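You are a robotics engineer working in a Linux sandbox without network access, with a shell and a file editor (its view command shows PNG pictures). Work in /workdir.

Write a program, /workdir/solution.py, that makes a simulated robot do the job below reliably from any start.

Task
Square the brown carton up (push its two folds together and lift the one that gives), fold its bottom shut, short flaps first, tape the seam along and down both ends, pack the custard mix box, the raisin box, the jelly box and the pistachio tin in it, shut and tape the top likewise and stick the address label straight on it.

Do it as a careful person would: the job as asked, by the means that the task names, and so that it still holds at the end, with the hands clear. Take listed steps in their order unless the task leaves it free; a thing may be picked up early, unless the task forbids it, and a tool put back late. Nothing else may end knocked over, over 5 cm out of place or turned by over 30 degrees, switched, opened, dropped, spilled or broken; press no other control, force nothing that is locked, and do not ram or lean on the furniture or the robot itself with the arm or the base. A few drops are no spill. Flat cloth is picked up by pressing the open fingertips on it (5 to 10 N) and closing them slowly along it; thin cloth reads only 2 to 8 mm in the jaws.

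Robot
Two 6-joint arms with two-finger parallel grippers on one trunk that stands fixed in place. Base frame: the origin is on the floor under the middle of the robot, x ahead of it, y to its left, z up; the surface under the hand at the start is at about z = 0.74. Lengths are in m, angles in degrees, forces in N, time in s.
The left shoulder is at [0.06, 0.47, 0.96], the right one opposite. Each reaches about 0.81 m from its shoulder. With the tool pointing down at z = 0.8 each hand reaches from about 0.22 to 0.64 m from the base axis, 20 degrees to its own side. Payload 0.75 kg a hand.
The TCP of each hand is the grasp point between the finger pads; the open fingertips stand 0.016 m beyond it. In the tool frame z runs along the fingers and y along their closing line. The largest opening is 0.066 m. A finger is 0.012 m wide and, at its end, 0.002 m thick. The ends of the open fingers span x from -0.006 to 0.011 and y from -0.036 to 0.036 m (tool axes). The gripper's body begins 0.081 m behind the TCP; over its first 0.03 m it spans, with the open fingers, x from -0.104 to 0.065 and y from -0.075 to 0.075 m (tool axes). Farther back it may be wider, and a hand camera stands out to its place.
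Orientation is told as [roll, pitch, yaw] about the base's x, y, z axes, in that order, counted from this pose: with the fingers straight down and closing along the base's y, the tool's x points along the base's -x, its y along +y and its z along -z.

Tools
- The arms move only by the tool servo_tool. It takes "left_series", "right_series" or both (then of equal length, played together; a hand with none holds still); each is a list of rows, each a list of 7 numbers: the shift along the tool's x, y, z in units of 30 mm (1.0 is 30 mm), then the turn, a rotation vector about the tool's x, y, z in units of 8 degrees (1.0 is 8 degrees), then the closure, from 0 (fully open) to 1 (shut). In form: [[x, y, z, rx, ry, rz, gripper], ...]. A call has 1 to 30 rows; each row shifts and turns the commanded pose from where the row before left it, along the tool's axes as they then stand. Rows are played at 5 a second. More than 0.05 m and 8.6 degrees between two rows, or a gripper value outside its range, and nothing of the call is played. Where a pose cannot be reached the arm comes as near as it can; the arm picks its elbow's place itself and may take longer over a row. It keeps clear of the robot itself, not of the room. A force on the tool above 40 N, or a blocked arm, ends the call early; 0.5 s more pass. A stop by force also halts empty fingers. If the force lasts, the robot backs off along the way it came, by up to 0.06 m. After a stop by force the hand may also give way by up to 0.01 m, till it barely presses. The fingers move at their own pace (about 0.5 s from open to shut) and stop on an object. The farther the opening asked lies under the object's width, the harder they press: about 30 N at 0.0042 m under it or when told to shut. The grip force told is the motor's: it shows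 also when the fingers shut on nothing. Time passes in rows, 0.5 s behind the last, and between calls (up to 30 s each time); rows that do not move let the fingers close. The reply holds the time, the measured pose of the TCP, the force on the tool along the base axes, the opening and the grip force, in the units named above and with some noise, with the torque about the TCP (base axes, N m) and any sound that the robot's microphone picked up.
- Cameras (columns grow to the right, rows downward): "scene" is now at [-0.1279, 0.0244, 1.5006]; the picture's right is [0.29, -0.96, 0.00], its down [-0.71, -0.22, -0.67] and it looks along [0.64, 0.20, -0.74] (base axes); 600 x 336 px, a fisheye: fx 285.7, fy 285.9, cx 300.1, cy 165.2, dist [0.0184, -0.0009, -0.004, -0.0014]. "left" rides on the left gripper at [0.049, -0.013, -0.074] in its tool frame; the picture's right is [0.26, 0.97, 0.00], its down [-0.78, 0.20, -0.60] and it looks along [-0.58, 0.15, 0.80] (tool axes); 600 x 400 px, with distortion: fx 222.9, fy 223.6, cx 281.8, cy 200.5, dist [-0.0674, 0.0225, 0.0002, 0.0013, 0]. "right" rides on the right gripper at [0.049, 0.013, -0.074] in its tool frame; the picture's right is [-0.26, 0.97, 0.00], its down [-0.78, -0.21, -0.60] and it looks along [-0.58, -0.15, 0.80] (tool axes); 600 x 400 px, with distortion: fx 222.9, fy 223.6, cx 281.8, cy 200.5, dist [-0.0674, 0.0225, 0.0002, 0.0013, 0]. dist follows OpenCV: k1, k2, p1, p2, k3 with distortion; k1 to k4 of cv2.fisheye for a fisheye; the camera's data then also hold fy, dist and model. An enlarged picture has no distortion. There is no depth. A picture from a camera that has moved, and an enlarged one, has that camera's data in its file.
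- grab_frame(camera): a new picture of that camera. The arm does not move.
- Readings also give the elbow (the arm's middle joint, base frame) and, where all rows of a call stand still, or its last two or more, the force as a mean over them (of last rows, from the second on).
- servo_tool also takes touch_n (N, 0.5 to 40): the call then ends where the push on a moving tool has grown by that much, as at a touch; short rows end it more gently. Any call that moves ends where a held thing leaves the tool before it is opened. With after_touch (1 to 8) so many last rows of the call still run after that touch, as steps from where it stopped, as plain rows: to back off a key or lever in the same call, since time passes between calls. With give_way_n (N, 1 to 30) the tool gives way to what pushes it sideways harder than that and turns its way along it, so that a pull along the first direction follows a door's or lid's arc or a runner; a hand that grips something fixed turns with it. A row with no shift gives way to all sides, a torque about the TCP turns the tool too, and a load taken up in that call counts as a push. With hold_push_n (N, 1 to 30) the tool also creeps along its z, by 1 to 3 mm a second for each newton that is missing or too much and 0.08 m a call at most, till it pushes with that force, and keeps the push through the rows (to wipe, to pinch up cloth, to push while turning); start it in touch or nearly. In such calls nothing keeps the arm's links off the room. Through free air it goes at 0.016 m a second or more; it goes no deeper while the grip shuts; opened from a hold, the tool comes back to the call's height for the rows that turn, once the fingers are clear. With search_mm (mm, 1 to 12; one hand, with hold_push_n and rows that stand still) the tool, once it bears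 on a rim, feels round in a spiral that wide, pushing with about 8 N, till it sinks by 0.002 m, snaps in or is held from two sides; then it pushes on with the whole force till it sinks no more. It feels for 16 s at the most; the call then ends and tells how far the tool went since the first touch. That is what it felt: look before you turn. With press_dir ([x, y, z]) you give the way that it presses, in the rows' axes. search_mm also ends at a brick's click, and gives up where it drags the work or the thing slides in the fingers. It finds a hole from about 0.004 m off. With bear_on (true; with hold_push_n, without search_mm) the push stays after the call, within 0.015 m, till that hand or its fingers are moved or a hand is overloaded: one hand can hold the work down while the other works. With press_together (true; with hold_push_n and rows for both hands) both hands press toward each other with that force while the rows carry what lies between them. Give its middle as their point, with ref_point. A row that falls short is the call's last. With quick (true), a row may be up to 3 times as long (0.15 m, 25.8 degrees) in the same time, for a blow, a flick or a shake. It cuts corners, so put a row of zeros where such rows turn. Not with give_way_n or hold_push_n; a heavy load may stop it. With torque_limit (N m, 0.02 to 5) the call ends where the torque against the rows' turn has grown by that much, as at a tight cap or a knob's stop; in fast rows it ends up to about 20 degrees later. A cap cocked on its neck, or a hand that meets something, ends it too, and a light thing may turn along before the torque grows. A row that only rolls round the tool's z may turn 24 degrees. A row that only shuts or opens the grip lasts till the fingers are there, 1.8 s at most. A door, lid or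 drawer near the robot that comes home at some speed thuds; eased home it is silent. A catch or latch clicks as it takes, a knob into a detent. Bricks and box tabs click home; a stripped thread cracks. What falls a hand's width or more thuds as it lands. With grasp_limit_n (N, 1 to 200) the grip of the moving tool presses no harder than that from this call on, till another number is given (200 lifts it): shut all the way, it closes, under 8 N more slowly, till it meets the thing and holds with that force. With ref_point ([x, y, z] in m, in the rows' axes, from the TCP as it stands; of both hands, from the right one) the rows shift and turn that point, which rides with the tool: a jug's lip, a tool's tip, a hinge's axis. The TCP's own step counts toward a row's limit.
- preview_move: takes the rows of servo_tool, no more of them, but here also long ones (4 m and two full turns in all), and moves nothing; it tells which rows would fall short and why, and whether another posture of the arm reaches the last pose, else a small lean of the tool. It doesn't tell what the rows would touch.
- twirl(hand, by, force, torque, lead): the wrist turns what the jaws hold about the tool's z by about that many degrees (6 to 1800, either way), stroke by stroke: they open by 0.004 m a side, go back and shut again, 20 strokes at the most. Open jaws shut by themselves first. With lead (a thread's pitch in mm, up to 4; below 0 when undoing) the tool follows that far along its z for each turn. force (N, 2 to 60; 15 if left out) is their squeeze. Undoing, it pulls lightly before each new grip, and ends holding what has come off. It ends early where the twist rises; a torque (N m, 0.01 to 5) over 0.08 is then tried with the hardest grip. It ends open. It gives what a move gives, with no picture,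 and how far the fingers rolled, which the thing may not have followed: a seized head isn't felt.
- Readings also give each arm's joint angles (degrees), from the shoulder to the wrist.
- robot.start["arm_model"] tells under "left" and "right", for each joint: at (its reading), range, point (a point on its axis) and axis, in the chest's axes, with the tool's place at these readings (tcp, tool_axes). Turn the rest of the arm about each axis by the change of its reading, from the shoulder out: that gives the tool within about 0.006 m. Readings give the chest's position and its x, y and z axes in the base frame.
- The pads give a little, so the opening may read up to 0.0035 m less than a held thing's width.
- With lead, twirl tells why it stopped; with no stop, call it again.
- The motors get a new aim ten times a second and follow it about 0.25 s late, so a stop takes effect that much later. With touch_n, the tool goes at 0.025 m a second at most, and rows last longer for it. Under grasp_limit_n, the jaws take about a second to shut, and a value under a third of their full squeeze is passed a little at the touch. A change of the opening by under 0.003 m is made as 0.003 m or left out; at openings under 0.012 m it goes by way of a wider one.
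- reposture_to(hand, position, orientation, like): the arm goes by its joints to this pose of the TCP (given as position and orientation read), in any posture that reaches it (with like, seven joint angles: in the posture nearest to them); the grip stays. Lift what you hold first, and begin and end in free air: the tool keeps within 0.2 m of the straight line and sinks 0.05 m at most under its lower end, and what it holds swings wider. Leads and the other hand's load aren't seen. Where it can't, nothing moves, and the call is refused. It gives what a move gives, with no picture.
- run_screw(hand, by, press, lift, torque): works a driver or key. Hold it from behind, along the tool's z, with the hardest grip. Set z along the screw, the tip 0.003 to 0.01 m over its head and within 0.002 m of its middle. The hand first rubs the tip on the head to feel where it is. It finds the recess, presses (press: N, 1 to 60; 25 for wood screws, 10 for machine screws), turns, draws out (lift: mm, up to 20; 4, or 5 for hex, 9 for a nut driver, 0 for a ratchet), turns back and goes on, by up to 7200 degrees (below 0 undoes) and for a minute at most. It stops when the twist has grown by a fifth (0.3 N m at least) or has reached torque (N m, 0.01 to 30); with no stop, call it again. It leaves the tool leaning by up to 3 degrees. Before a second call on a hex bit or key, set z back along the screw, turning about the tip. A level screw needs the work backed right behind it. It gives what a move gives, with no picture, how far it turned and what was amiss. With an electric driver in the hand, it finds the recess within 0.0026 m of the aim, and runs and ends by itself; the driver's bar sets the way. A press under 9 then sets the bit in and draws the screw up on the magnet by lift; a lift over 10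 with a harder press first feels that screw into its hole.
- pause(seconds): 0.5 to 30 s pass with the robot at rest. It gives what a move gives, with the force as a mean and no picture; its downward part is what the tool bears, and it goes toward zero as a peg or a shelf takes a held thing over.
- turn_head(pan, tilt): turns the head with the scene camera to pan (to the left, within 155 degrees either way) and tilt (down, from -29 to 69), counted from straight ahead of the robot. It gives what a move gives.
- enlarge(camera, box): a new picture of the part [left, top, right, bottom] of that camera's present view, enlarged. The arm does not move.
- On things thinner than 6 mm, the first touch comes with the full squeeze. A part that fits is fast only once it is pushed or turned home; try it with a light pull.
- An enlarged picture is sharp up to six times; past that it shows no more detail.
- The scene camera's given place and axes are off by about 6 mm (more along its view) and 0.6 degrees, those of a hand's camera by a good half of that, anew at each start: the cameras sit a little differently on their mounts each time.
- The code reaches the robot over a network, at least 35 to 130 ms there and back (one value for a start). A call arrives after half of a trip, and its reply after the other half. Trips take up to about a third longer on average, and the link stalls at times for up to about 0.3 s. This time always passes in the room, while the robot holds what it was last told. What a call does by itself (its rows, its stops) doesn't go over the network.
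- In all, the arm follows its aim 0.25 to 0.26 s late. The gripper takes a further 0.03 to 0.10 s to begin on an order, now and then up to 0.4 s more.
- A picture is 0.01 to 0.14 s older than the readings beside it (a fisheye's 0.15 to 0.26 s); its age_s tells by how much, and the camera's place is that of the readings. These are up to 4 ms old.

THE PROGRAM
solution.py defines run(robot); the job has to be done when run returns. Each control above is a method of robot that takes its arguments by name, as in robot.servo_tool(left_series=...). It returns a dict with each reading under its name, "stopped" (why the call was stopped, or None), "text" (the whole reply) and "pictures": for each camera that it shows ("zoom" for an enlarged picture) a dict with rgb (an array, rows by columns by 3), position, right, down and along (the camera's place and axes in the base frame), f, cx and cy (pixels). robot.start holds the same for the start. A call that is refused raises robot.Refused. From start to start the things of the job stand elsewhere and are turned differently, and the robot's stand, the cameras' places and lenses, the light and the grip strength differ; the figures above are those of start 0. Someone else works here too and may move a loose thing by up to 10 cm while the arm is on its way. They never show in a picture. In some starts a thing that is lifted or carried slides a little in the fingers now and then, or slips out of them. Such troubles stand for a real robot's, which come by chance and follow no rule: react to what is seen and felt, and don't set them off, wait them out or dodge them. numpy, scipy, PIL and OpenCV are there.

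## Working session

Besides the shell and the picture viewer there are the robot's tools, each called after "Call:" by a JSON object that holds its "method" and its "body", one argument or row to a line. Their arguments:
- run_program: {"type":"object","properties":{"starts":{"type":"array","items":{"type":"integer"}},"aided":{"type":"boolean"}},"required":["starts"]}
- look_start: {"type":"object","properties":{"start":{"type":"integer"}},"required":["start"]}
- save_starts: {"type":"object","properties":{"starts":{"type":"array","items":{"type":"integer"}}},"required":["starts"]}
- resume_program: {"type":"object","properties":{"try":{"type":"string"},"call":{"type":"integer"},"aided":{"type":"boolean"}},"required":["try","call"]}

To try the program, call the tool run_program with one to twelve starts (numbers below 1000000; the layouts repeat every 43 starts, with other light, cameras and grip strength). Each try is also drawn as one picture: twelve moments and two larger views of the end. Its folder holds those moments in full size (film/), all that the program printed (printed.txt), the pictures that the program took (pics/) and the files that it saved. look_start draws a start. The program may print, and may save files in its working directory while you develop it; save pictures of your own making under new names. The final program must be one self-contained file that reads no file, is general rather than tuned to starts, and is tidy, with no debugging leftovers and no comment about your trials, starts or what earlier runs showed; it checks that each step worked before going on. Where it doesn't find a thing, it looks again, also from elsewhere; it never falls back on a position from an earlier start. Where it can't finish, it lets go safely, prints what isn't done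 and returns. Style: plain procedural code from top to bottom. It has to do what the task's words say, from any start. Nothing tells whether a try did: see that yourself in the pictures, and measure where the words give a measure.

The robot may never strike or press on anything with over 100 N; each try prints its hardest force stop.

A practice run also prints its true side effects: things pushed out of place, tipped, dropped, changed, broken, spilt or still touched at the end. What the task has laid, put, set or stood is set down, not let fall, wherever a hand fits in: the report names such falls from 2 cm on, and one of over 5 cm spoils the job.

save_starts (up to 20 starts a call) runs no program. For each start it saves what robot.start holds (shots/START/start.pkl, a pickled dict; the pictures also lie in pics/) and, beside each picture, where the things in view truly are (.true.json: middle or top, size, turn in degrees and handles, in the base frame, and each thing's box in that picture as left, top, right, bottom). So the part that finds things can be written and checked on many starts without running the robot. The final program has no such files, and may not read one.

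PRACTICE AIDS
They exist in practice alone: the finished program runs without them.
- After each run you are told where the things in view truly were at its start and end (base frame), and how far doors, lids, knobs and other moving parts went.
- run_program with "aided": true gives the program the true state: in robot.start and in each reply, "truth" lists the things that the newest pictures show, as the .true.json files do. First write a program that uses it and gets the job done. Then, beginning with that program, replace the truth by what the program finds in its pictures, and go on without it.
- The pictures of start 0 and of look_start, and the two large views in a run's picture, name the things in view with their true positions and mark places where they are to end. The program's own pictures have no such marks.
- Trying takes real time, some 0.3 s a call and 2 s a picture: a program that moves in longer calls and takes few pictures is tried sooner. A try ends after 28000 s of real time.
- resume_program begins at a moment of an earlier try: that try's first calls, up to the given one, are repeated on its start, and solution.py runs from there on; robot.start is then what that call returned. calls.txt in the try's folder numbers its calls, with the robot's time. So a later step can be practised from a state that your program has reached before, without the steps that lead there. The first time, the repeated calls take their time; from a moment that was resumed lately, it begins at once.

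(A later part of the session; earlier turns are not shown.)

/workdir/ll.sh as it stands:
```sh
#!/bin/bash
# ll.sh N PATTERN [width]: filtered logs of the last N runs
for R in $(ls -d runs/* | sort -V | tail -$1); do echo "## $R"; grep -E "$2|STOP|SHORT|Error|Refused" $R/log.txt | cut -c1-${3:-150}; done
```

Call:
{"method": "run_program", "body": {
  "starts": [71,72,73,74,75,78,79,80,81,82,85,206],
  "aided": true
}}

```text
start 71: the program ran to its end; ended at 1452 s after 829 calls; force stops 0; side effects: none; picture: runs/130_start71/film.png
truly, at the start (base frame, m): brown carton middle [0.391, -0.165, 0.742], turned -69.0 degrees; custard mix box middle [0.318, 0.102, 0.771], turned -92.0 degrees; brown carton inside top [0.346, -0.181, 0.818], turned -69.0 degrees; raisin box middle [0.427, 0.088, 0.765], turned -92.0 degrees; jelly box middle [0.437, 0.208, 0.764], turned -8.0 degrees; pistachio tin middle [0.328, 0.227, 0.771], turned -95.0 degrees; address label middle [0.614, 0.045, 0.815], turned -73.0 degrees; goods board middle [0.382, 0.152, 0.745], turned -95.0 degrees; brown carton left bottom flap middle [0.298, -0.167, 0.748], turned to 0.0 degrees (shut 90.0, open 0.0); brown carton left wall middle [0.38, -0.137, 0.748], turned to 2.0 degrees (shut 90.0, open 0.0); brown carton front bottom flap middle [0.305, -0.197, 0.742], turned to 0.0 degrees (shut 90.0, open 0.0); brown carton left top flap middle [0.462, -0.106, 0.748], turned to 0.0 degrees (shut 90.0, open 0.0); brown carton front top flap middle [0.476, -0.133, 0.742], turned to 0.0 degrees (shut 90.0, open 0.0); brown carton back bottom flap middle [0.358, -0.337, 0.751], turned to 0.0 degrees (shut 90.0, open 0.0); brown carton back wall middle [0.443, -0.305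, 0.751], turned to 178.0 degrees (shut 90.0, open 0.0); label feeder middle [0.639, 0.053, 0.777], turned -73.0 degrees
truly, at the end (base frame, m): brown carton middle [0.435, -0.188, 0.795], turned -61.0 degrees; raisin box middle [0.347, -0.187, 0.805], turned 119.0 degrees; address label middle [0.337, -0.237, 0.85], turned 29.0 degrees; red tape gun middle [0.522, -0.514, 0.769], turned 26.0 degrees; brown carton right top flap middle [0.401, -0.285, 0.844], turned to 89.8 degrees (shut 90.0, open 0.0); brown carton right wall middle [0.419, -0.319, 0.795], turned to 89.8 degrees (shut 90.0, open 0.0); brown carton back top flap middle [0.334, -0.244, 0.848], turned to 90.1 degrees (shut 90.0, open 0.0); brown carton back wall middle [0.301, -0.262, 0.795], turned to 90.2 degrees (shut 90.0, open 0.0); goods board middle [0.382, 0.152, 0.745], turned -95.0 degrees
truly, parts that move: brown carton left bottom flap turns from 90 (shut) to 0 (open) degrees: 0 at the start, 0 to 105.4 on the way, 89.7 at the end; brown carton left wall turns from 90 (shut) to 0 (open) degrees: 2 at the start, 2 to 135 on the way, 89.8 at the end; brown carton front bottom flap turns from 90 (shut) to 0 (open) degrees: 0 at the start, -2.4 to 90.3 on the way, 90 at the end; brown carton left top flap turns from 90 (shut) to 0 (open) degrees: 0 at the start, -5.3 to 105.5 on the way, 89.8 at the end; brown carton front top flap turns from 90 (shut) to 0 (open) degrees: 0 at the start, -43.1 to 90.3 on the way, 90.1 at the end; brown carton back bottom flap turns from 90 (shut) to 0 (open) degrees: 0 at the start, -11.6 to 90.3 on the way, 90 at the end; brown carton back wall turns from 90 (shut) to 0 (open) degrees: 178 at the start, 45 to 178 on the way, 90.2 at the end; brown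 carton back top flap turns from 90 (shut) to 0 (open) degrees: 0 at the start, -49.9 to 90.3 on the way, 90.1 at the end

start 72: the program ran to its end; ended at 1291 s after 725 calls; force stops 0; side effects: none; picture: runs/130_start72/film.png
truly, at the start (base frame, m): brown carton middle [0.397, -0.119, 0.742], turned -74.0 degrees; custard mix box middle [0.321, 0.095, 0.771], turned -90.0 degrees; brown carton inside top [0.352, -0.132, 0.818], turned -74.0 degrees; raisin box middle [0.43, 0.085, 0.765], turned -90.0 degrees; jelly box middle [0.436, 0.204, 0.764], turned -6.0 degrees; pistachio tin middle [0.327, 0.22, 0.771], turned -93.0 degrees; address label middle [0.644, 0.064, 0.815], turned -105.0 degrees; brown carton left bottom flap middle [0.305, -0.114, 0.748], turned to 0.0 degrees (shut 90.0, open 0.0); brown carton front bottom flap middle [0.31, -0.144, 0.742], turned to 0.0 degrees (shut 90.0, open 0.0); brown carton left wall middle [0.389, -0.09, 0.748], turned to 2.0 degrees (shut 90.0, open 0.0); brown carton back bottom flap middle [0.351, -0.288, 0.751], turned to 0.0 degrees (shut 90.0, open 0.0); brown carton left top flap middle [0.473, -0.065, 0.748], turned to 0.0 degrees (shut 90.0, open 0.0); brown carton back wall middle [0.439, -0.263, 0.751], turned to 178.0 degrees (shut 90.0, open 0.0); brown carton front top flap middle [0.485, -0.093, 0.742], turned to 0.0 degrees (shut 90.0, open 0.0); brown carton back top flap middle [0.527, -0.237, 0.751], turned to 0.0 degrees (shut 90.0, open 0.0); goods board middle [0.383, 0.147, 0.745], turned -93.0 degrees
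truly, at the end (base frame, m): brown carton middle [0.44, -0.169, 0.795], turned -54.0 degrees; raisin box middle [0.353, -0.178, 0.805], turned -54.0 degrees; address label middle [0.355, -0.235, 0.85], turned -144.0 degrees; red tape gun middle [0.523, -0.506, 0.769], turned 35.0 degrees; brown carton right top flap middle [0.418, -0.269, 0.844], turned to 89.9 degrees (shut 90.0, open 0.0); brown carton right wall middle [0.441, -0.3, 0.795], turned to 89.9 degrees (shut 90.0, open 0.0); brown carton back top flap middle [0.347, -0.236, 0.848], turned to 90.2 degrees (shut 90.0, open 0.0); brown carton back wall middle [0.316, -0.259, 0.795], turned to 90.1 degrees (shut 90.0, open 0.0); goods board middle [0.383, 0.147, 0.745], turned -93.0 degrees
truly, parts that move: brown carton left bottom flap turns from 90 (shut) to 0 (open) degrees: 0 at the start, 0 to 106 on the way, 89.7 at the end; brown carton front bottom flap turns from 90 (shut) to 0 (open) degrees: 0 at the start, -3.4 to 90.3 on the way, 90 at the end; brown carton left wall turns from 90 (shut) to 0 (open) degrees: 2 at the start, 2 to 134.2 on the way, 89.9 at the end; brown carton back bottom flap turns from 90 (shut) to 0 (open) degrees: 0 at the start, -11.1 to 90.3 on the way, 90 at the end; brown carton left top flap turns from 90 (shut) to 0 (open) degrees: 0 at the start, 0 to 106.1 on the way, 89.9 at the end; brown carton back wall turns from 90 (shut) to 0 (open) degrees: 178 at the start, 45.8 to 178 on the way, 90.1 at the end; brown carton front top flap turns from 90 (shut) to 0 (open) degrees: 0 at the start, -41.8 to 90.3 on the way, 90.2 at the end; brown carton back top flap turns from 90 (shut) to 0 (open) degrees: 0 at the start, -50.9 to 90.3 on the way, 90.2 at the end

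start 73: the program ran to its end; ended at 1289 s after 788 calls; force stops 0; side effects: none; picture: runs/130_start73/film.png
truly, at the start (base frame, m): brown carton middle [0.384, -0.113, 0.742], turned -55.0 degrees; custard mix box middle [0.323, 0.125, 0.771], turned -89.0 degrees; brown carton inside top [0.346, -0.14, 0.818], turned -55.0 degrees; raisin box middle [0.433, 0.116, 0.765], turned -89.0 degrees; jelly box middle [0.437, 0.236, 0.764], turned -5.0 degrees; pistachio tin middle [0.328, 0.25, 0.771], turned -92.0 degrees; address label middle [0.622, 0.151, 0.815], turned -67.0 degrees; brown carton left wall middle [0.367, -0.089, 0.748], turned to 2.0 degrees (shut 90.0, open 0.0); brown carton left bottom flap middle [0.295, -0.139, 0.748], turned to 0.0 degrees (shut 90.0, open 0.0); brown carton front bottom flap middle [0.31, -0.166, 0.742], turned to 0.0 degrees (shut 90.0, open 0.0); goods board middle [0.385, 0.178, 0.745], turned -92.0 degrees; brown carton left top flap middle [0.438, -0.038, 0.748], turned to 0.0 degrees (shut 90.0, open 0.0); brown carton front top flap middle [0.459, -0.06, 0.742], turned to 0.0 degrees (shut 90.0, open 0.0); brown carton back wall middle [0.471, -0.235, 0.751], turned to 178.0 degrees (shut 90.0, open 0.0); brown carton back bottom flap middle [0.397, -0.288, 0.751], turned to 0.0 degrees (shut 90.0, open 0.0); brown carton back top flap middle [0.546, -0.182, 0.751], turned to 0.0 degrees (shut 90.0, open 0.0)
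truly, at the end (base frame, m): brown carton middle [0.437, -0.174, 0.795], turned -63.0 degrees; raisin box middle [0.35, -0.171, 0.805], turned 118.0 degrees; address label middle [0.345, -0.226, 0.85], turned -152.0 degrees; red tape gun middle [0.558, -0.525, 0.769], turned 4.0 degrees; brown carton right wall middle [0.418, -0.304, 0.795], turned to 89.8 degrees (shut 90.0, open 0.0); brown carton right top flap middle [0.4, -0.27, 0.844], turned to 89.9 degrees (shut 90.0, open 0.0); goods board middle [0.385, 0.178, 0.745], turned -92.0 degrees; brown carton back top flap middle [0.334, -0.227, 0.848], turned to 90.2 degrees (shut 90.0, open 0.0)
truly, parts that move: brown carton left wall turns from 90 (shut) to 0 (open) degrees: 2 at the start, 2 to 134.8 on the way, 89.8 at the end; brown carton left bottom flap turns from 90 (shut) to 0 (open) degrees: 0 at the start, 0 to 105.5 on the way, 89.7 at the end; brown carton front bottom flap turns from 90 (shut) to 0 (open) degrees: 0 at the start, -2.5 to 90.3 on the way, 90 at the end; brown carton left top flap turns from 90 (shut) to 0 (open) degrees: 0 at the start, -11.4 to 105.4 on the way, 89.9 at the end; brown carton front top flap turns from 90 (shut) to 0 (open) degrees: 0 at the start, -28.7 to 90.3 on the way, 90.1 at the end; brown carton back wall turns from 90 (shut) to 0 (open) degrees: 178 at the start, 45.2 to 178 on the way, 90.2 at the end; brown carton back bottom flap turns from 90 (shut) to 0 (open) degrees: 0 at the start, -11.3 to 90.3 on the way, 90 at the end; brown carton back top flap turns from 90 (shut) to 0 (open) degrees: 0 at the start, -49.8 to 90.3 on the way, 90.2 at the end

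start 74: the program ran to its end; ended at 1361 s after 781 calls; force stops 0; side effects: none; picture: runs/130_start74/film.png
truly, at the start (base frame, m): brown carton middle [0.457, -0.073, 0.742], turned -80.0 degrees; custard mix box middle [0.328, 0.159, 0.771], turned -95.0 degrees; brown carton inside top [0.411, -0.081, 0.818], turned -80.0 degrees; raisin box middle [0.436, 0.138, 0.765], turned -95.0 degrees; jelly box middle [0.453, 0.257, 0.764], turned -11.0 degrees; pistachio tin middle [0.346, 0.283, 0.771], turned -98.0 degrees; address label middle [0.668, 0.099, 0.815], turned -89.0 degrees; brown carton left bottom flap middle [0.366, -0.059, 0.748], turned to 0.0 degrees (shut 90.0, open 0.0); brown carton front bottom flap middle [0.367, -0.089, 0.742], turned to 0.0 degrees (shut 90.0, open 0.0); brown carton back bottom flap middle [0.394, -0.236, 0.751], turned to 0.0 degrees (shut 90.0, open 0.0); brown carton left wall middle [0.452, -0.043, 0.748], turned to 2.0 degrees (shut 90.0, open 0.0); goods board middle [0.395, 0.205, 0.745], turned -98.0 degrees; brown carton back wall middle [0.484, -0.22, 0.751], turned to 178.0 degrees (shut 90.0, open 0.0); brown carton left top flap middle [0.538, -0.027, 0.748], turned to 0.0 degrees (shut 90.0, open 0.0); brown carton front top flap middle [0.547, -0.056, 0.742], turned to 0.0 degrees (shut 90.0, open 0.0); brown carton back top flap middle [0.574, -0.204, 0.751], turned to 0.0 degrees (shut 90.0, open 0.0)
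truly, at the end (base frame, m): brown carton middle [0.427, -0.176, 0.795], turned -57.0 degrees; raisin box middle [0.34, -0.179, 0.805], turned -57.0 degrees; address label middle [0.336, -0.236, 0.85], turned -147.0 degrees; red tape gun middle [0.502, -0.575, 0.769], turned 10.0 degrees; goods board middle [0.395, 0.205, 0.745], turned -98.0 degrees; brown carton right top flap middle [0.401, -0.275, 0.844], turned to 89.9 degrees (shut 90.0, open 0.0); brown carton right wall middle [0.422, -0.307, 0.795], turned to 89.9 degrees (shut 90.0, open 0.0); brown carton back top flap middle [0.331, -0.239, 0.848], turned to 90.2 degrees (shut 90.0, open 0.0); brown carton back wall middle [0.299, -0.26, 0.795], turned to 90.1 degrees (shut 90.0, open 0.0)
truly, parts that move: brown carton left bottom flap turns from 90 (shut) to 0 (open) degrees: 0 at the start, 0 to 106.1 on the way, 89.7 at the end; brown carton front bottom flap turns from 90 (shut) to 0 (open) degrees: 0 at the start, -2.9 to 90.3 on the way, 90 at the end; brown carton back bottom flap turns from 90 (shut) to 0 (open) degrees: 0 at the start, -10.9 to 90.3 on the way, 90 at the end; brown carton left wall turns from 90 (shut) to 0 (open) degrees: 2 at the start, 2 to 135 on the way, 89.9 at the end; brown carton back wall turns from 90 (shut) to 0 (open) degrees: 178 at the start, 45 to 178 on the way, 90.1 at the end; brown carton left top flap turns from 90 (shut) to 0 (open) degrees: 0 at the start, 0 to 105.3 on the way, 89.9 at the end; brown carton front top flap turns from 90 (shut) to 0 (open) degrees: 0 at the start, -44 to 90.3 on the way, 90.2 at the end; brown carton back top flap turns from 90 (shut) to 0 (open) degrees: 0 at the start, -50.7 to 90.3 on the way, 90.2 at the end

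start 75: the program ran to its end; ended at 1252 s after 743 calls; force stops 0; side effects: none; picture: runs/130_start75/film.png
truly, at the start (base frame, m): custard mix box middle [0.375, 0.221, 0.771], turned -170.0 degrees; brown carton inside top [0.4, -0.125, 0.818], turned -90.0 degrees; raisin box middle [0.384, 0.112, 0.765], turned -170.0 degrees; jelly box middle [0.503, 0.127, 0.764], turned -86.0 degrees; pistachio tin middle [0.499, 0.238, 0.771], turned -173.0 degrees; address label middle [0.622, 0.1, 0.815], turned -90.0 degrees; brown carton left bottom flap middle [0.36, -0.095, 0.748], turned to 0.0 degrees (shut 90.0, open 0.0); brown carton front bottom flap middle [0.356, -0.125, 0.742], turned to 0.0 degrees (shut 90.0, open 0.0); brown carton back bottom flap middle [0.356, -0.275, 0.751], turned to 0.0 degrees (shut 90.0, open 0.0); brown carton left wall middle [0.447, -0.095, 0.748], turned to 2.0 degrees (shut 90.0, open 0.0); brown carton back wall middle [0.447, -0.275, 0.751], turned to 178.0 degrees (shut 90.0, open 0.0); brown carton left top flap middle [0.535, -0.095, 0.748], turned to 0.0 degrees (shut 90.0, open 0.0); brown carton front top flap middle [0.539, -0.125, 0.742], turned to 0.0 degrees (shut 90.0, open 0.0)
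truly, at the end (base frame, m): brown carton middle [0.44, -0.167, 0.795], turned -59.0 degrees; raisin box middle [0.351, -0.165, 0.805], turned 121.0 degrees; address label middle [0.349, -0.223, 0.85], turned -149.0 degrees; red tape gun middle [0.531, -0.536, 0.769], turned 11.0 degrees; brown carton right wall middle [0.429, -0.297, 0.795], turned to 91.4 degrees (shut 90.0, open 0.0); brown carton right top flap middle [0.41, -0.264, 0.844], turned to 89.9 degrees (shut 90.0, open 0.0); goods board middle [0.437, 0.169, 0.745], turned -173.0 degrees; brown carton back top flap middle [0.34, -0.224, 0.848], turned to 90.2 degrees (shut 90.0, open 0.0)
truly, parts that move: brown carton left bottom flap turns from 90 (shut) to 0 (open) degrees: 0 at the start, 0 to 105.4 on the way, 89.7 at the end; brown carton front bottom flap turns from 90 (shut) to 0 (open) degrees: 0 at the start, -3.2 to 90.3 on the way, 90 at the end; brown carton back bottom flap turns from 90 (shut) to 0 (open) degrees: 0 at the start, -10.7 to 90.3 on the way, 90 at the end; brown carton left wall turns from 90 (shut) to 0 (open) degrees: 2 at the start, 2 to 135 on the way, 91.4 at the end; brown carton back wall turns from 90 (shut) to 0 (open) degrees: 178 at the start, 45 to 178 on the way, 88.6 at the end; brown carton left top flap turns from 90 (shut) to 0 (open) degrees: 0 at the start, -12 to 105.5 on the way, 89.9 at the end; brown carton front top flap turns from 90 (shut) to 0 (open) degrees: 0 at the start, -29.6 to 90.3 on the way, 90.2 at the end; brown carton right bottom flap turns from 90 (shut) to 0 (open) degrees: -0 at the start, -0 to 97 on the way, 89.7 at the end

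start 78: the program ran to its end; ended at 1297 s after 739 calls; force stops 0; side effects: none; picture: runs/130_start78/film.png
truly, at the start (base frame, m): brown carton middle [0.364, -0.12, 0.742], turned -94.0 degrees; custard mix box middle [0.408, 0.144, 0.771], turned -13.0 degrees; brown carton inside top [0.317, -0.117, 0.818], turned -94.0 degrees; raisin box middle [0.444, 0.249, 0.765], turned -13.0 degrees; jelly box middle [0.328, 0.282, 0.764], turned 71.0 degrees; pistachio tin middle [0.288, 0.179, 0.771], turned -16.0 degrees; address label middle [0.583, 0.169, 0.815], turned -107.0 degrees; goods board middle [0.372, 0.217, 0.745], turned -16.0 degrees; brown carton left wall middle [0.366, -0.09, 0.748], turned to 2.0 degrees (shut 90.0, open 0.0); brown carton left bottom flap middle [0.279, -0.084, 0.748], turned to 0.0 degrees (shut 90.0, open 0.0); brown carton front bottom flap middle [0.273, -0.114, 0.742], turned to 0.0 degrees (shut 90.0, open 0.0); label feeder middle [0.607, 0.161, 0.777], turned -107.0 degrees; brown carton left top flap middle [0.454, -0.096, 0.748], turned to 0.0 degrees (shut 90.0, open 0.0); brown carton front top flap middle [0.456, -0.127, 0.742], turned to 0.0 degrees (shut 90.0, open 0.0); brown carton back wall middle [0.354, -0.27, 0.751], turned to 178.0 degrees (shut 90.0, open 0.0); brown carton back bottom flap middle [0.263, -0.264, 0.751], turned to 0.0 degrees (shut 90.0, open 0.0)
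truly, at the end (base frame, m): brown carton middle [0.436, -0.179, 0.795], turned -62.0 degrees; raisin box middle [0.344, -0.174, 0.805], turned 119.0 degrees; address label middle [0.338, -0.229, 0.85], turned -151.0 degrees; red tape gun middle [0.446, -0.537, 0.769], turned -1.0 degrees; goods board middle [0.372, 0.217, 0.745], turned -16.0 degrees; brown carton right wall middle [0.418, -0.309, 0.795], turned to 91.0 degrees (shut 90.0, open 0.0); brown carton right top flap middle [0.401, -0.275, 0.844], turned to 89.8 degrees (shut 90.0, open 0.0); brown carton back top flap middle [0.333, -0.232, 0.848], turned to 90.1 degrees (shut 90.0, open 0.0); brown carton back wall middle [0.299, -0.25, 0.795], turned to 89.0 degrees (shut 90.0, open 0.0)
truly, parts that move: brown carton left wall turns from 90 (shut) to 0 (open) degrees: 2 at the start, 2 to 134.3 on the way, 91 at the end; brown carton left bottom flap turns from 90 (shut) to 0 (open) degrees: 0 at the start, 0 to 105.9 on the way, 89.7 at the end; brown carton front bottom flap turns from 90 (shut) to 0 (open) degrees: 0 at the start, -4.9 to 90.3 on the way, 90 at the end; brown carton left top flap turns from 90 (shut) to 0 (open) degrees: 0 at the start, -6.6 to 104.7 on the way, 89.8 at the end; brown carton front top flap turns from 90 (shut) to 0 (open) degrees: 0 at the start, -47.9 to 90.3 on the way, 90.1 at the end; brown carton back wall turns from 90 (shut) to 0 (open) degrees: 178 at the start, 45.7 to 178 on the way, 89 at the end; brown carton back bottom flap turns from 90 (shut) to 0 (open) degrees: 0 at the start, -10.2 to 90.3 on the way, 90 at the end; brown carton right bottom flap turns from 90 (shut) to 0 (open) degrees: -0 at the start, -0 to 94.6 on the way, 89.7 at the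 end

start 79: the program ran to its end; ended at 1291 s after 782 calls; force stops 0; side effects: none; picture: runs/130_start79/film.png
truly, at the start (base frame, m): custard mix box middle [0.327, 0.281, 0.771], turned 170.0 degrees; brown carton inside top [0.306, -0.086, 0.818], turned -71.0 degrees; raisin box middle [0.298, 0.175, 0.765], turned 170.0 degrees; jelly box middle [0.415, 0.149, 0.764], turned -106.0 degrees; pistachio tin middle [0.449, 0.254, 0.771], turned 167.0 degrees; address label middle [0.611, 0.12, 0.815], turned -87.0 degrees; goods board middle [0.368, 0.211, 0.745], turned 167.0 degrees; brown carton left wall middle [0.341, -0.042, 0.748], turned to 2.0 degrees (shut 90.0, open 0.0); brown carton left bottom flap middle [0.258, -0.071, 0.748], turned to 0.0 degrees (shut 90.0, open 0.0); brown carton front bottom flap middle [0.265, -0.1, 0.742], turned to 0.0 degrees (shut 90.0, open 0.0); brown carton back wall middle [0.4, -0.212, 0.751], turned to 178.0 degrees (shut 90.0, open 0.0); brown carton back bottom flap middle [0.314, -0.242, 0.751], turned to 0.0 degrees (shut 90.0, open 0.0); brown carton left top flap middle [0.423, -0.013, 0.748], turned to 0.0 degrees (shut 90.0, open 0.0); brown carton front top flap middle [0.437, -0.04, 0.742], turned to 0.0 degrees (shut 90.0, open 0.0); label feeder middle [0.637, 0.122, 0.777], turned -87.0 degrees; brown carton back top flap middle [0.487, -0.181, 0.751], turned to 0.0 degrees (shut 90.0, open 0.0)
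truly, at the end (base frame, m): brown carton middle [0.431, -0.169, 0.795], turned -58.0 degrees; raisin box middle [0.342, -0.171, 0.805], turned -58.0 degrees; address label middle [0.34, -0.227, 0.85], turned -147.0 degrees; red tape gun middle [0.458, -0.506, 0.769], turned 6.0 degrees; goods board middle [0.368, 0.211, 0.745], turned 167.0 degrees; brown carton right top flap middle [0.402, -0.268, 0.844], turned to 89.9 degrees (shut 90.0, open 0.0); brown carton right wall middle [0.423, -0.3, 0.795], turned to 90.0 degrees (shut 90.0, open 0.0)
truly, parts that move: brown carton left wall turns from 90 (shut) to 0 (open) degrees: 2 at the start, 2 to 135 on the way, 90 at the end; brown carton left bottom flap turns from 90 (shut) to 0 (open) degrees: 0 at the start, 0 to 105.6 on the way, 89.7 at the end; brown carton front bottom flap turns from 90 (shut) to 0 (open) degrees: 0 at the start, -6.1 to 90.3 on the way, 90 at the end; brown carton back wall turns from 90 (shut) to 0 (open) degrees: 178 at the start, 45 to 178 on the way, 90 at the end; brown carton back bottom flap turns from 90 (shut) to 0 (open) degrees: 0 at the start, -11.7 to 90.3 on the way, 90 at the end; brown carton left top flap turns from 90 (shut) to 0 (open) degrees: 0 at the start, -11.7 to 105.6 on the way, 89.9 at the end; brown carton front top flap turns from 90 (shut) to 0 (open) degrees: 0 at the start, -27.5 to 90.4 on the way, 90.2 at the end; brown carton back top flap turns from 90 (shut) to 0 (open) degrees: 0 at the start, -52 to 90.3 on the way, 90.2 at the end

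start 80: the program ran to its end; ended at 1279 s after 746 calls; force stops 0; side effects: none; picture: runs/130_start80/film.png
truly, at the start (base frame, m): brown carton middle [0.332, -0.105, 0.742], turned -83.0 degrees; custard mix box middle [0.287, 0.151, 0.771], turned -92.0 degrees; brown carton inside top [0.286, -0.111, 0.818], turned -83.0 degrees; raisin box middle [0.396, 0.136, 0.765], turned -92.0 degrees; jelly box middle [0.406, 0.256, 0.764], turned -8.0 degrees; pistachio tin middle [0.298, 0.275, 0.771], turned -95.0 degrees; address label middle [0.596, 0.09, 0.815], turned -65.0 degrees; brown carton left wall middle [0.329, -0.075, 0.748], turned to 2.0 degrees (shut 90.0, open 0.0); brown carton left top flap middle [0.415, -0.064, 0.748], turned to 0.0 degrees (shut 90.0, open 0.0); brown carton front top flap middle [0.423, -0.094, 0.742], turned to 0.0 degrees (shut 90.0, open 0.0); brown carton left bottom flap middle [0.242, -0.086, 0.748], turned to 0.0 degrees (shut 90.0, open 0.0); brown carton front bottom flap middle [0.242, -0.117, 0.742], turned to 0.0 degrees (shut 90.0, open 0.0); brown carton back wall middle [0.351, -0.254, 0.751], turned to 178.0 degrees (shut 90.0, open 0.0); goods board middle [0.351, 0.2, 0.745], turned -95.0 degrees; brown carton back top flap middle [0.442, -0.243, 0.751], turned to 0.0 degrees (shut 90.0, open 0.0); brown carton back bottom flap middle [0.261, -0.266, 0.751], turned to 0.0 degrees (shut 90.0, open 0.0)
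truly, at the end (base frame, m): brown carton middle [0.446, -0.173, 0.795], turned -60.0 degrees; raisin box middle [0.358, -0.173, 0.805], turned -60.0 degrees; address label middle [0.35, -0.225, 0.85], turned 30.0 degrees; red tape gun middle [0.477, -0.464, 0.769], turned 9.0 degrees; goods board middle [0.351, 0.2, 0.745], turned -95.0 degrees; brown carton right top flap middle [0.414, -0.27, 0.844], turned to 89.9 degrees (shut 90.0, open 0.0); brown carton right wall middle [0.433, -0.304, 0.795], turned to 90.2 degrees (shut 90.0, open 0.0); brown carton back top flap middle [0.346, -0.23, 0.848], turned to 90.2 degrees (shut 90.0, open 0.0); brown carton back wall middle [0.313, -0.249, 0.795], turned to 89.8 degrees (shut 90.0, open 0.0)
truly, parts that move: brown carton left wall turns from 90 (shut) to 0 (open) degrees: 2 at the start, 2 to 135 on the way, 90.2 at the end; brown carton left top flap turns from 90 (shut) to 0 (open) degrees: 0 at the start, -11.7 to 103.1 on the way, 89.9 at the end; brown carton front top flap turns from 90 (shut) to 0 (open) degrees: 0 at the start, -23.9 to 90.3 on the way, 90.2 at the end; brown carton left bottom flap turns from 90 (shut) to 0 (open) degrees: 0 at the start, 0 to 105.5 on the way, 89.7 at the end; brown carton front bottom flap turns from 90 (shut) to 0 (open) degrees: 0 at the start, -3.6 to 90.3 on the way, 90 at the end; brown carton back wall turns from 90 (shut) to 0 (open) degrees: 178 at the start, 45 to 178 on the way, 89.8 at the end; brown carton back top flap turns from 90 (shut) to 0 (open) degrees: 0 at the start, -52.7 to 90.3 on the way, 90.2 at the end; brown carton back bottom flap turns from 90 (shut) to 0 (open) degrees: 0 at the start, -11 to 90.3 on the way, 90 at the end

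start 81: the program ran to its end; ended at 1371 s after 802 calls; force stops 0; side effects: none; picture: runs/130_start81/film.png
truly, at the start (base frame, m): brown carton middle [0.435, -0.053, 0.742], turned -68.0 degrees; custard mix box middle [0.358, 0.296, 0.771], turned 169.0 degrees; brown carton inside top [0.391, -0.07, 0.818], turned -68.0 degrees; raisin box middle [0.326, 0.19, 0.765], turned 169.0 degrees; jelly box middle [0.443, 0.161, 0.764], turned -107.0 degrees; pistachio tin middle [0.479, 0.265, 0.771], turned 166.0 degrees; address label middle [0.621, 0.113, 0.815], turned -71.0 degrees; brown carton left bottom flap middle [0.343, -0.057, 0.748], turned to 0.0 degrees (shut 90.0, open 0.0); brown carton front bottom flap middle [0.35, -0.087, 0.742], turned to 0.0 degrees (shut 90.0, open 0.0); brown carton left wall middle [0.424, -0.025, 0.748], turned to 2.0 degrees (shut 90.0, open 0.0); brown carton back bottom flap middle [0.406, -0.226, 0.751], turned to 0.0 degrees (shut 90.0, open 0.0); brown carton back wall middle [0.491, -0.192, 0.751], turned to 178.0 degrees (shut 90.0, open 0.0); goods board middle [0.397, 0.224, 0.745], turned 166.0 degrees; brown carton left top flap middle [0.505, 0.008, 0.748], turned to 0.0 degrees (shut 90.0, open 0.0); brown carton front top flap middle [0.52, -0.019, 0.742], turned to 0.0 degrees (shut 90.0, open 0.0); brown carton back top flap middle [0.575, -0.158, 0.751], turned to 0.0 degrees (shut 90.0, open 0.0)
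truly, at the end (base frame, m): brown carton middle [0.436, -0.173, 0.795], turned -61.0 degrees; raisin box middle [0.347, -0.167, 0.805], turned -62.0 degrees; address label middle [0.343, -0.227, 0.85], turned -152.0 degrees; red tape gun middle [0.468, -0.523, 0.769], turned 1.0 degrees; goods board middle [0.397, 0.224, 0.745], turned 166.0 degrees; brown carton right wall middle [0.42, -0.303, 0.795], turned to 89.8 degrees (shut 90.0, open 0.0); brown carton right top flap middle [0.402, -0.27, 0.844], turned to 89.9 degrees (shut 90.0, open 0.0); brown carton back top flap middle [0.335, -0.228, 0.848], turned to 90.2 degrees (shut 90.0, open 0.0)
truly, parts that move: brown carton left bottom flap turns from 90 (shut) to 0 (open) degrees: 0 at the start, 0 to 105.4 on the way, 89.7 at the end; brown carton front bottom flap turns from 90 (shut) to 0 (open) degrees: 0 at the start, -3.8 to 90.3 on the way, 90 at the end; brown carton left wall turns from 90 (shut) to 0 (open) degrees: 2 at the start, 2 to 135 on the way, 89.8 at the end; brown carton back bottom flap turns from 90 (shut) to 0 (open) degrees: 0 at the start, -11.5 to 90.3 on the way, 90 at the end; brown carton back wall turns from 90 (shut) to 0 (open) degrees: 178 at the start, 45 to 178 on the way, 90.2 at the end; brown carton left top flap turns from 90 (shut) to 0 (open) degrees: 0 at the start, -11.7 to 105.3 on the way, 89.9 at the end; brown carton front top flap turns from 90 (shut) to 0 (open) degrees: 0 at the start, -28.7 to 90.4 on the way, 90.2 at the end; brown carton back top flap turns from 90 (shut) to 0 (open) degrees: 0 at the start, -50.4 to 90.3 on the way, 90.2 at the end

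start 82: the program ran to its end; ended at 1493 s after 903 calls; force stops 0; side effects: none; picture: runs/130_start82/film.png
truly, at the start (base frame, m): brown carton middle [0.408, -0.151, 0.742], turned -99.0 degrees; custard mix box middle [0.321, 0.077, 0.771], turned -84.0 degrees; brown carton inside top [0.361, -0.145, 0.818], turned -99.0 degrees; raisin box middle [0.431, 0.077, 0.765], turned -84.0 degrees; jelly box middle [0.425, 0.197, 0.764], turned 0.0 degrees; pistachio tin middle [0.314, 0.201, 0.771], turned -87.0 degrees; address label middle [0.652, 0.111, 0.815], turned -76.0 degrees; brown carton left bottom flap middle [0.326, -0.109, 0.748], turned to 0.0 degrees (shut 90.0, open 0.0); brown carton front bottom flap middle [0.318, -0.138, 0.742], turned to 0.0 degrees (shut 90.0, open 0.0); brown carton back bottom flap middle [0.295, -0.286, 0.751], turned to 0.0 degrees (shut 90.0, open 0.0); brown carton left wall middle [0.412, -0.122, 0.748], turned to 2.0 degrees (shut 90.0, open 0.0); goods board middle [0.378, 0.135, 0.745], turned -87.0 degrees; brown carton back wall middle [0.386, -0.3, 0.751], turned to 178.0 degrees (shut 90.0, open 0.0); brown carton left top flap middle [0.499, -0.135, 0.748], turned to 0.0 degrees (shut 90.0, open 0.0); brown carton front top flap middle [0.498, -0.165, 0.742], turned to 0.0 degrees (shut 90.0, open 0.0); brown carton back top flap middle [0.476, -0.313, 0.751], turned to 0.0 degrees (shut 90.0, open 0.0)
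truly, at the end (base frame, m): brown carton middle [0.442, -0.189, 0.795], turned -61.0 degrees; raisin box middle [0.354, -0.189, 0.805], turned 120.0 degrees; address label middle [0.346, -0.243, 0.85], turned -150.0 degrees; red tape gun middle [0.494, -0.523, 0.769], turned -20.0 degrees; brown carton right top flap middle [0.409, -0.285, 0.844], turned to 89.9 degrees (shut 90.0, open 0.0); brown carton right wall middle [0.427, -0.319, 0.795], turned to 90.8 degrees (shut 90.0, open 0.0); brown carton back top flap middle [0.34, -0.244, 0.848], turned to 90.2 degrees (shut 90.0, open 0.0); brown carton back wall middle [0.307, -0.263, 0.795], turned to 89.2 degrees (shut 90.0, open 0.0)
truly, parts that move: brown carton left bottom flap turns from 90 (shut) to 0 (open) degrees: 0 at the start, 0 to 105.4 on the way, 89.7 at the end; brown carton front bottom flap turns from 90 (shut) to 0 (open) degrees: 0 at the start, -1.8 to 90.3 on the way, 90 at the end; brown carton back bottom flap turns from 90 (shut) to 0 (open) degrees: 0 at the start, -11.7 to 90.3 on the way, 90 at the end; brown carton left wall turns from 90 (shut) to 0 (open) degrees: 2 at the start, 2 to 135 on the way, 90.8 at the end; brown carton back wall turns from 90 (shut) to 0 (open) degrees: 178 at the start, 45 to 178 on the way, 89.2 at the end; brown carton left top flap turns from 90 (shut) to 0 (open) degrees: 0 at the start, -5.9 to 105.4 on the way, 89.9 at the end; brown carton front top flap turns from 90 (shut) to 0 (open) degrees: 0 at the start, -46.9 to 90.3 on the way, 90.2 at the end; brown carton back top flap turns from 90 (shut) to 0 (open) degrees: 0 at the start, -51.4 to 90.3 on the way, 90.2 at the end

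start 85: the program ran to its end; ended at 1293 s after 776 calls; force stops 0; side effects: none; picture: runs/130_start85/film.png
truly, at the start (base frame, m): brown carton middle [0.398, -0.075, 0.742], turned -90.0 degrees; custard mix box middle [0.288, 0.145, 0.771], turned -87.0 degrees; brown carton inside top [0.35, -0.075, 0.818], turned -90.0 degrees; raisin box middle [0.398, 0.14, 0.765], turned -87.0 degrees; jelly box middle [0.398, 0.26, 0.764], turned -3.0 degrees; pistachio tin middle [0.288, 0.27, 0.771], turned -90.0 degrees; address label middle [0.572, 0.15, 0.815], turned -90.0 degrees; goods board middle [0.348, 0.2, 0.745], turned -90.0 degrees; label feeder middle [0.598, 0.15, 0.777], turned -90.0 degrees; brown carton left bottom flap middle [0.31, -0.045, 0.748], turned to 0.0 degrees (shut 90.0, open 0.0); brown carton front bottom flap middle [0.306, -0.075, 0.742], turned to 0.0 degrees (shut 90.0, open 0.0); brown carton left wall middle [0.398, -0.045, 0.748], turned to 2.0 degrees (shut 90.0, open 0.0); brown carton left top flap middle [0.485, -0.045, 0.748], turned to 0.0 degrees (shut 90.0, open 0.0); brown carton back bottom flap middle [0.306, -0.225, 0.751], turned to 0.0 degrees (shut 90.0, open 0.0); brown carton back wall middle [0.398, -0.225, 0.751], turned to 178.0 degrees (shut 90.0, open 0.0); brown carton front top flap middle [0.489, -0.075, 0.742], turned to 0.0 degrees (shut 90.0, open 0.0)
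truly, at the end (base frame, m): brown carton middle [0.445, -0.162, 0.795], turned -58.0 degrees; raisin box middle [0.361, -0.167, 0.805], turned 122.0 degrees; address label middle [0.356, -0.221, 0.85], turned -147.0 degrees; red tape gun middle [0.479, -0.486, 0.769], turned 11.0 degrees; goods board middle [0.348, 0.2, 0.745], turned -90.0 degrees; brown carton right wall middle [0.437, -0.294, 0.795], turned to 90.0 degrees (shut 90.0, open 0.0); brown carton right top flap middle [0.417, -0.261, 0.844], turned to 89.9 degrees (shut 90.0, open 0.0); brown carton back top flap middle [0.347, -0.224, 0.848], turned to 90.2 degrees (shut 90.0, open 0.0)
truly, parts that move: brown carton left bottom flap turns from 90 (shut) to 0 (open) degrees: 0 at the start, 0 to 105.5 on the way, 89.7 at the end; brown carton front bottom flap turns from 90 (shut) to 0 (open) degrees: 0 at the start, -4.7 to 90.3 on the way, 90 at the end; brown carton left wall turns from 90 (shut) to 0 (open) degrees: 2 at the start, 2 to 134.1 on the way, 90 at the end; brown carton left top flap turns from 90 (shut) to 0 (open) degrees: 0 at the start, -10.5 to 105.9 on the way, 89.9 at the end; brown carton back bottom flap turns from 90 (shut) to 0 (open) degrees: 0 at the start, -12.1 to 90.3 on the way, 90 at the end; brown carton back wall turns from 90 (shut) to 0 (open) degrees: 178 at the start, 45.9 to 178 on the way, 90 at the end; brown carton front top flap turns from 90 (shut) to 0 (open) degrees: 0 at the start, -22.2 to 90.3 on the way, 90.2 at the end; brown carton back top flap turns from 90 (shut) to 0 (open) degrees: 0 at the start, -50.6 to 90.3 on the way, 90.2 at the end

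start 206: the program ran to its end; ended at 1254 s after 751 calls; force stops 0; side effects: none; picture: runs/130_start206/film.png
truly, at the start (base frame, m): custard mix box middle [0.401, 0.209, 0.771], turned 118.0 degrees; brown carton inside top [0.327, -0.263, 0.818], turned -25.0 degrees; raisin box middle [0.299, 0.167, 0.765], turned 118.0 degrees; jelly box middle [0.35, 0.059, 0.764], turned -158.0 degrees; pistachio tin middle [0.454, 0.096, 0.771], turned 115.0 degrees; address label middle [0.591, 0.081, 0.815], turned -114.0 degrees; brown carton left wall middle [0.32, -0.208, 0.748], turned to 2.0 degrees (shut 90.0, open 0.0); brown carton back wall middle [0.483, -0.284, 0.751], turned to 178.0 degrees (shut 90.0, open 0.0); brown carton left bottom flap middle [0.283, -0.287, 0.748], turned to 0.0 degrees (shut 90.0, open 0.0); brown carton front bottom flap middle [0.309, -0.303, 0.742], turned to 0.0 degrees (shut 90.0, open 0.0); brown carton left top flap middle [0.357, -0.129, 0.748], turned to 0.0 degrees (shut 90.0, open 0.0); brown carton front top flap middle [0.386, -0.138, 0.742], turned to 0.0 degrees (shut 90.0, open 0.0); brown carton back bottom flap middle [0.445, -0.367, 0.751], turned to 0.0 degrees (shut 90.0, open 0.0); brown carton back top flap middle [0.522, -0.201, 0.751], turned to 0.0 degrees (shut 90.0, open 0.0); goods board middle [0.37, 0.134, 0.745], turned 115.0 degrees; label feeder middle [0.614, 0.07, 0.777], turned -114.0 degrees
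truly, at the end (base frame, m): brown carton middle [0.432, -0.191, 0.795], turned -60.0 degrees; raisin box middle [0.338, -0.19, 0.805], turned -60.0 degrees; address label middle [0.335, -0.248, 0.85], turned -150.0 degrees; red tape gun middle [0.466, -0.542, 0.769], turned 19.0 degrees; brown carton right top flap middle [0.399, -0.289, 0.844], turned to 89.9 degrees (shut 90.0, open 0.0); brown carton right wall middle [0.418, -0.322, 0.795], turned to 89.8 degrees (shut 90.0, open 0.0); brown carton back top flap middle [0.332, -0.249, 0.848], turned to 90.2 degrees (shut 90.0, open 0.0); brown carton back wall middle [0.299, -0.268, 0.795], turned to 90.2 degrees (shut 90.0, open 0.0)
truly, parts that move: brown carton left wall turns from 90 (shut) to 0 (open) degrees: 2 at the start, 2 to 135 on the way, 89.8 at the end; brown carton back wall turns from 90 (shut) to 0 (open) degrees: 178 at the start, 45 to 178 on the way, 90.2 at the end; brown carton left bottom flap turns from 90 (shut) to 0 (open) degrees: 0 at the start, -0.1 to 105.3 on the way, 89.7 at the end; brown carton front bottom flap turns from 90 (shut) to 0 (open) degrees: 0 at the start, -2.2 to 90.3 on the way, 90 at the end; brown carton left top flap turns from 90 (shut) to 0 (open) degrees: 0 at the start, -4.9 to 105.6 on the way, 89.9 at the end; brown carton front top flap turns from 90 (shut) to 0 (open) degrees: 0 at the start, -36.4 to 90.3 on the way, 90.2 at the end; brown carton back bottom flap turns from 90 (shut) to 0 (open) degrees: 0 at the start, -11.6 to 90.3 on the way, 90 at the end; brown carton back top flap turns from 90 (shut) to 0 (open) degrees: 0 at the start, -49 to 90.3 on the way, 90.2 at the end
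```

```bash
cd /workdir; ./ll.sh 12 'TROUBLE|GAVE|END|^LAB|Error|SHORT' 175
```

```text
## runs/130_start71
TROUBLE [89] square the carton up: a fingertip has slipped off its fold squeeze:1103<lift_fold:1118<square_up:1149<open_carton:2086<attempt:2212
SHORT 604 [('left hand out of reach, approached as far as the arm can', "row 9 (row 9: the arm can't take that pose from this posture; short by 0.005 m and 4.0 degrees)")]
LAB uvz=3,-33,110 yaw=1 tilt=0 z=[0.85, 0.85] c=368,-224
== END [829] t=1451.0
## runs/130_start72
LAB uvz=-1,-31,110 yaw=0 tilt=0 z=[0.85, 0.85] c=379,-216
== END [725] t=1290.5
## runs/130_start73
LAB uvz=-1,-28,110 yaw=1 tilt=0 z=[0.85, 0.85] c=369,-212
== END [788] t=1288.9
## runs/130_start74
SHORT 142 [('left hand out of reach, approached as far as the arm can', "row 14 (row 14: the arm can't take that pose from this posture; short by 0.003 m and 5.0 degrees)")]
STOP 416 stopped in row 4 (right hand): the held thing left the tool; the commanded pose is now the measured one
TROUBLE [416] pack the pistachio tin: a move was stopped in row 4 (right hand): the held thing left the tool; the commanded pose is now the measured one play:249<swing:326<set
STOP 531 stopped in row 5 (right hand): the held thing left the tool; the commanded pose is now the measured one
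TROUBLE [531] pack the raisin box: a move was stopped in row 5 (right hand): the held thing left the tool; the commanded pose is now the measured one play:249<swing:326<set_do
LAB uvz=1,-32,110 yaw=0 tilt=0 z=[0.85, 0.851] c=363,-219
== END [781] t=1359.8
## runs/130_start75
SHORT 145 [('left hand out of reach, approached as far as the arm can', "row 14 (row 14: the arm can't take that pose from this posture; short by 0.003 m and 5.0 degrees)")]
SHORT 570 [('left hand out of reach, approached as far as the arm can', "row 11 (row 11: the arm can't take that pose from this posture; short by 0.006 m and 6.0 degrees)")]
LAB uvz=1,-28,110 yaw=0 tilt=0 z=[0.85, 0.85] c=374,-209
== END [743] t=1251.2
## runs/130_start78
LAB uvz=0,-33,110 yaw=1 tilt=0 z=[0.85, 0.85] c=367,-214
== END [739] t=1296.0
## runs/130_start79
STOP 365 stopped in row 4 (left hand): the held thing left the tool; the commanded pose is now the measured one
TROUBLE [365] pack the custard mix box: a move was stopped in row 4 (left hand): the held thing left the tool; the commanded pose is now the measured one play:249<move:287<tak
LAB uvz=-1,-29,110 yaw=8 tilt=0 z=[0.85, 0.851] c=366,-214
== END [782] t=1290.7
## runs/130_start80
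LAB uvz=2,-32,110 yaw=-0 tilt=0 z=[0.85, 0.85] c=379,-211
== END [746] t=1278.0
## runs/130_start81
TROUBLE [186] shut and tape the bottom: the tape gun does not sit right in the hand tape_right_end:1590<shut_and_tape:2118<attempt:2212
LAB uvz=1,-30,110 yaw=0 tilt=0 z=[0.85, 0.85] c=370,-213
== END [802] t=1370.2
## runs/130_start82
STOP 126 stopped in row 3 (right hand): the arm was blocked; the commanded pose is now the measured one
TROUBLE [126] square the carton up: a move was stopped in row 3 (right hand): the arm was blocked; the commanded pose is now the measured one play:249<move:287<squeeze:1099<li
TROUBLE [180] square the carton up: a fingertip has slipped off its fold squeeze:1103<lift_fold:1118<square_up:1149<open_carton:2086<attempt:2212
LAB uvz=0,-33,110 yaw=0 tilt=0 z=[0.85, 0.85] c=374,-226
== END [903] t=1491.9
## runs/130_start85
LAB uvz=0,-29,110 yaw=2 tilt=0 z=[0.85, 0.85] c=381,-206
== END [776] t=1292.7
## runs/130_start206
LAB uvz=0,-35,110 yaw=0 tilt=0 z=[0.85, 0.85] c=365,-230
== END [751] t=1254.0
```

```bash
cd /workdir && ls && wc -l s/*.py && ls runs | tail -20
```

```text
b.py
cal.py
clean.py
col.py
dbg.py
dl.py
dl.sh
dry.py
ed.py
gf.py
gf2.py
gl.py
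head.txt
hv.sh
keep
l.sh
last.sh
lastpics.sh
lastview.sh
lay.py
layouts.pkl
lf.py
ll.sh
m.sh
mb.py
montage.py
mv.py
old
ortho.py
pics
rd.py
rp.py
runs
s
s_101
s_113
s_122
s_130
shots
show.sh
sm.sh
solution.py
sqstat.py
start0
sweep.py
t.py
t_cal.py
t_cal2.py
t_cal3.py
t_cal4.py
t_dim.py
t_s.py
tail.py
tapepics.py
tapestat.py
v
vz.py
wallstat.py
x
   435 s/10_base.py
   258 s/20_vision.py
   171 s/25_survey.py
    50 s/27_room.py
   479 s/30_carton.py
   352 s/40_tape.py
   170 s/50_pack.py
   117 s/60_label.py
   223 s/70_job.py
  2255 total
129_start18
129_start21
129_start23
129_start27
129_start34
129_start76
129_start77
129_start88
130_start206
130_start71
130_start72
130_start73
130_start74
130_start75
130_start78
130_start79
130_start80
130_start81
130_start82
130_start85
```

```bash
cd /workdir && cat tapepics.py; cat clean.py; cat head.txt
```

```text
import sys,re,glob,cv2,numpy as np
ims=[]
for d in sorted(glob.glob(f'runs/{sys.argv[1]}_*')):
    L=open(d+'/log.txt').read().split('\n')
    for i,l in enumerate(L):
        m=re.match(r'\[(\d+)\] seen (\d+) scene',l)
        if m and i+1<len(L) and L[i+1].startswith('  tape'):
            im=cv2.imread(f'{d}/seen_{int(m[2]):02}.jpg'); im=cv2.resize(im[60:560,30:530],(300,300),interpolation=cv2.INTER_AREA)
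            im=np.clip(im*(190/np.percentile(im,90)),0,255).astype(np.uint8)
            cv2.putText(im,f'{d.split("start")[1]}:{m[1]}',(3,15),0,.55,(0,0,255),2); ims.append(im)
while len(ims)%6: ims.append(ims[0]*0)
cv2.imwrite('v/m.png',np.vstack([np.hstack(ims[i:i+6]) for i in range(0,len(ims),6)]))
#!/usr/bin/env python3
"""clean.py: the final solution.py, without the logging"""
import re,b,ast,builtins
head=open('/workdir/head.txt').read()
out=[]
for line in b.sources().split('\n'):
    t=line.strip()
    if t.startswith("print(f'TROUBLE"): line=line[:len(line)-len(t)]+"print(f'Trouble while trying to {name}: {trouble}')"
    elif re.match(r"print\('(Not done|Done)",t): pass
    elif re.match(r"(LAST\.clear\(\); )?(brief|print|seen|gun_note)\(|for p in pictures: seen",t): continue
    out.append(line)
src=head+re.sub(r'\n{4,}','\n\n\n','\n'.join(out)).rstrip()+'\n'
tree=ast.parse(src); known=set(dir(builtins)); used={}
for n in ast.walk(tree):
    if isinstance(n,ast.FunctionDef): known.add(n.name)
    elif isinstance(n,ast.arg): known.add(n.arg)
    elif isinstance(n,ast.alias): known.add(n.asname or n.name)
    elif isinstance(n,ast.ExceptHandler) and n.name: known.add(n.name)
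    elif isinstance(n,ast.Name):
        if isinstance(n.ctx,ast.Store): known.add(n.id)
        else: used[n.id]=used.get(n.id,0)+1
print('unknown',set(used)-known)
for f in tree.body:
    if isinstance(f,ast.FunctionDef):
        if f.name not in used and f.name!='run': print('unused function',f.name)
        ld={n.id for n in ast.walk(f) if isinstance(n,ast.Name) and isinstance(n.ctx,ast.Load)}
        st={n.id for n in ast.walk(f) if isinstance(n,ast.Name) and isinstance(n.ctx,ast.Store)}|{n.arg for n in ast.walk(f) if isinstance(n,ast.arg)}
        if st-ld-{'_'}: print('unused in',f.name,st-ld-{'_'})
    elif isinstance(f,ast.Assign):
        for n in ast.walk(f):
            if isinstance(n,ast.Name) and isinstance(n.ctx,ast.Store) and n.id not in used and n.id.isupper(): print('unused',n.id)
open('/workdir/solution.py','w').write(src); print(len(src.split('\n')),'lines, longest',max(map(len,src.split('\n'))))
"""Squares a flat carton up, shuts and tapes its bottom, packs it, shuts and tapes its top and labels it.

Things are found by fitting their outlines to the pictures. The list STEPS at the end gives the order of the work;
each step checks its result, and is begun anew where it has gone wrong.
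"""
```

```bash
cd /workdir && python3 tapepics.py 130 && ./clean.py && cmp solution.py keep/clean_c.py; python3 -c "import ast;ast.parse(open('solution.py').read())"
```

```text
unknown set()
2229 lines, longest 151
```

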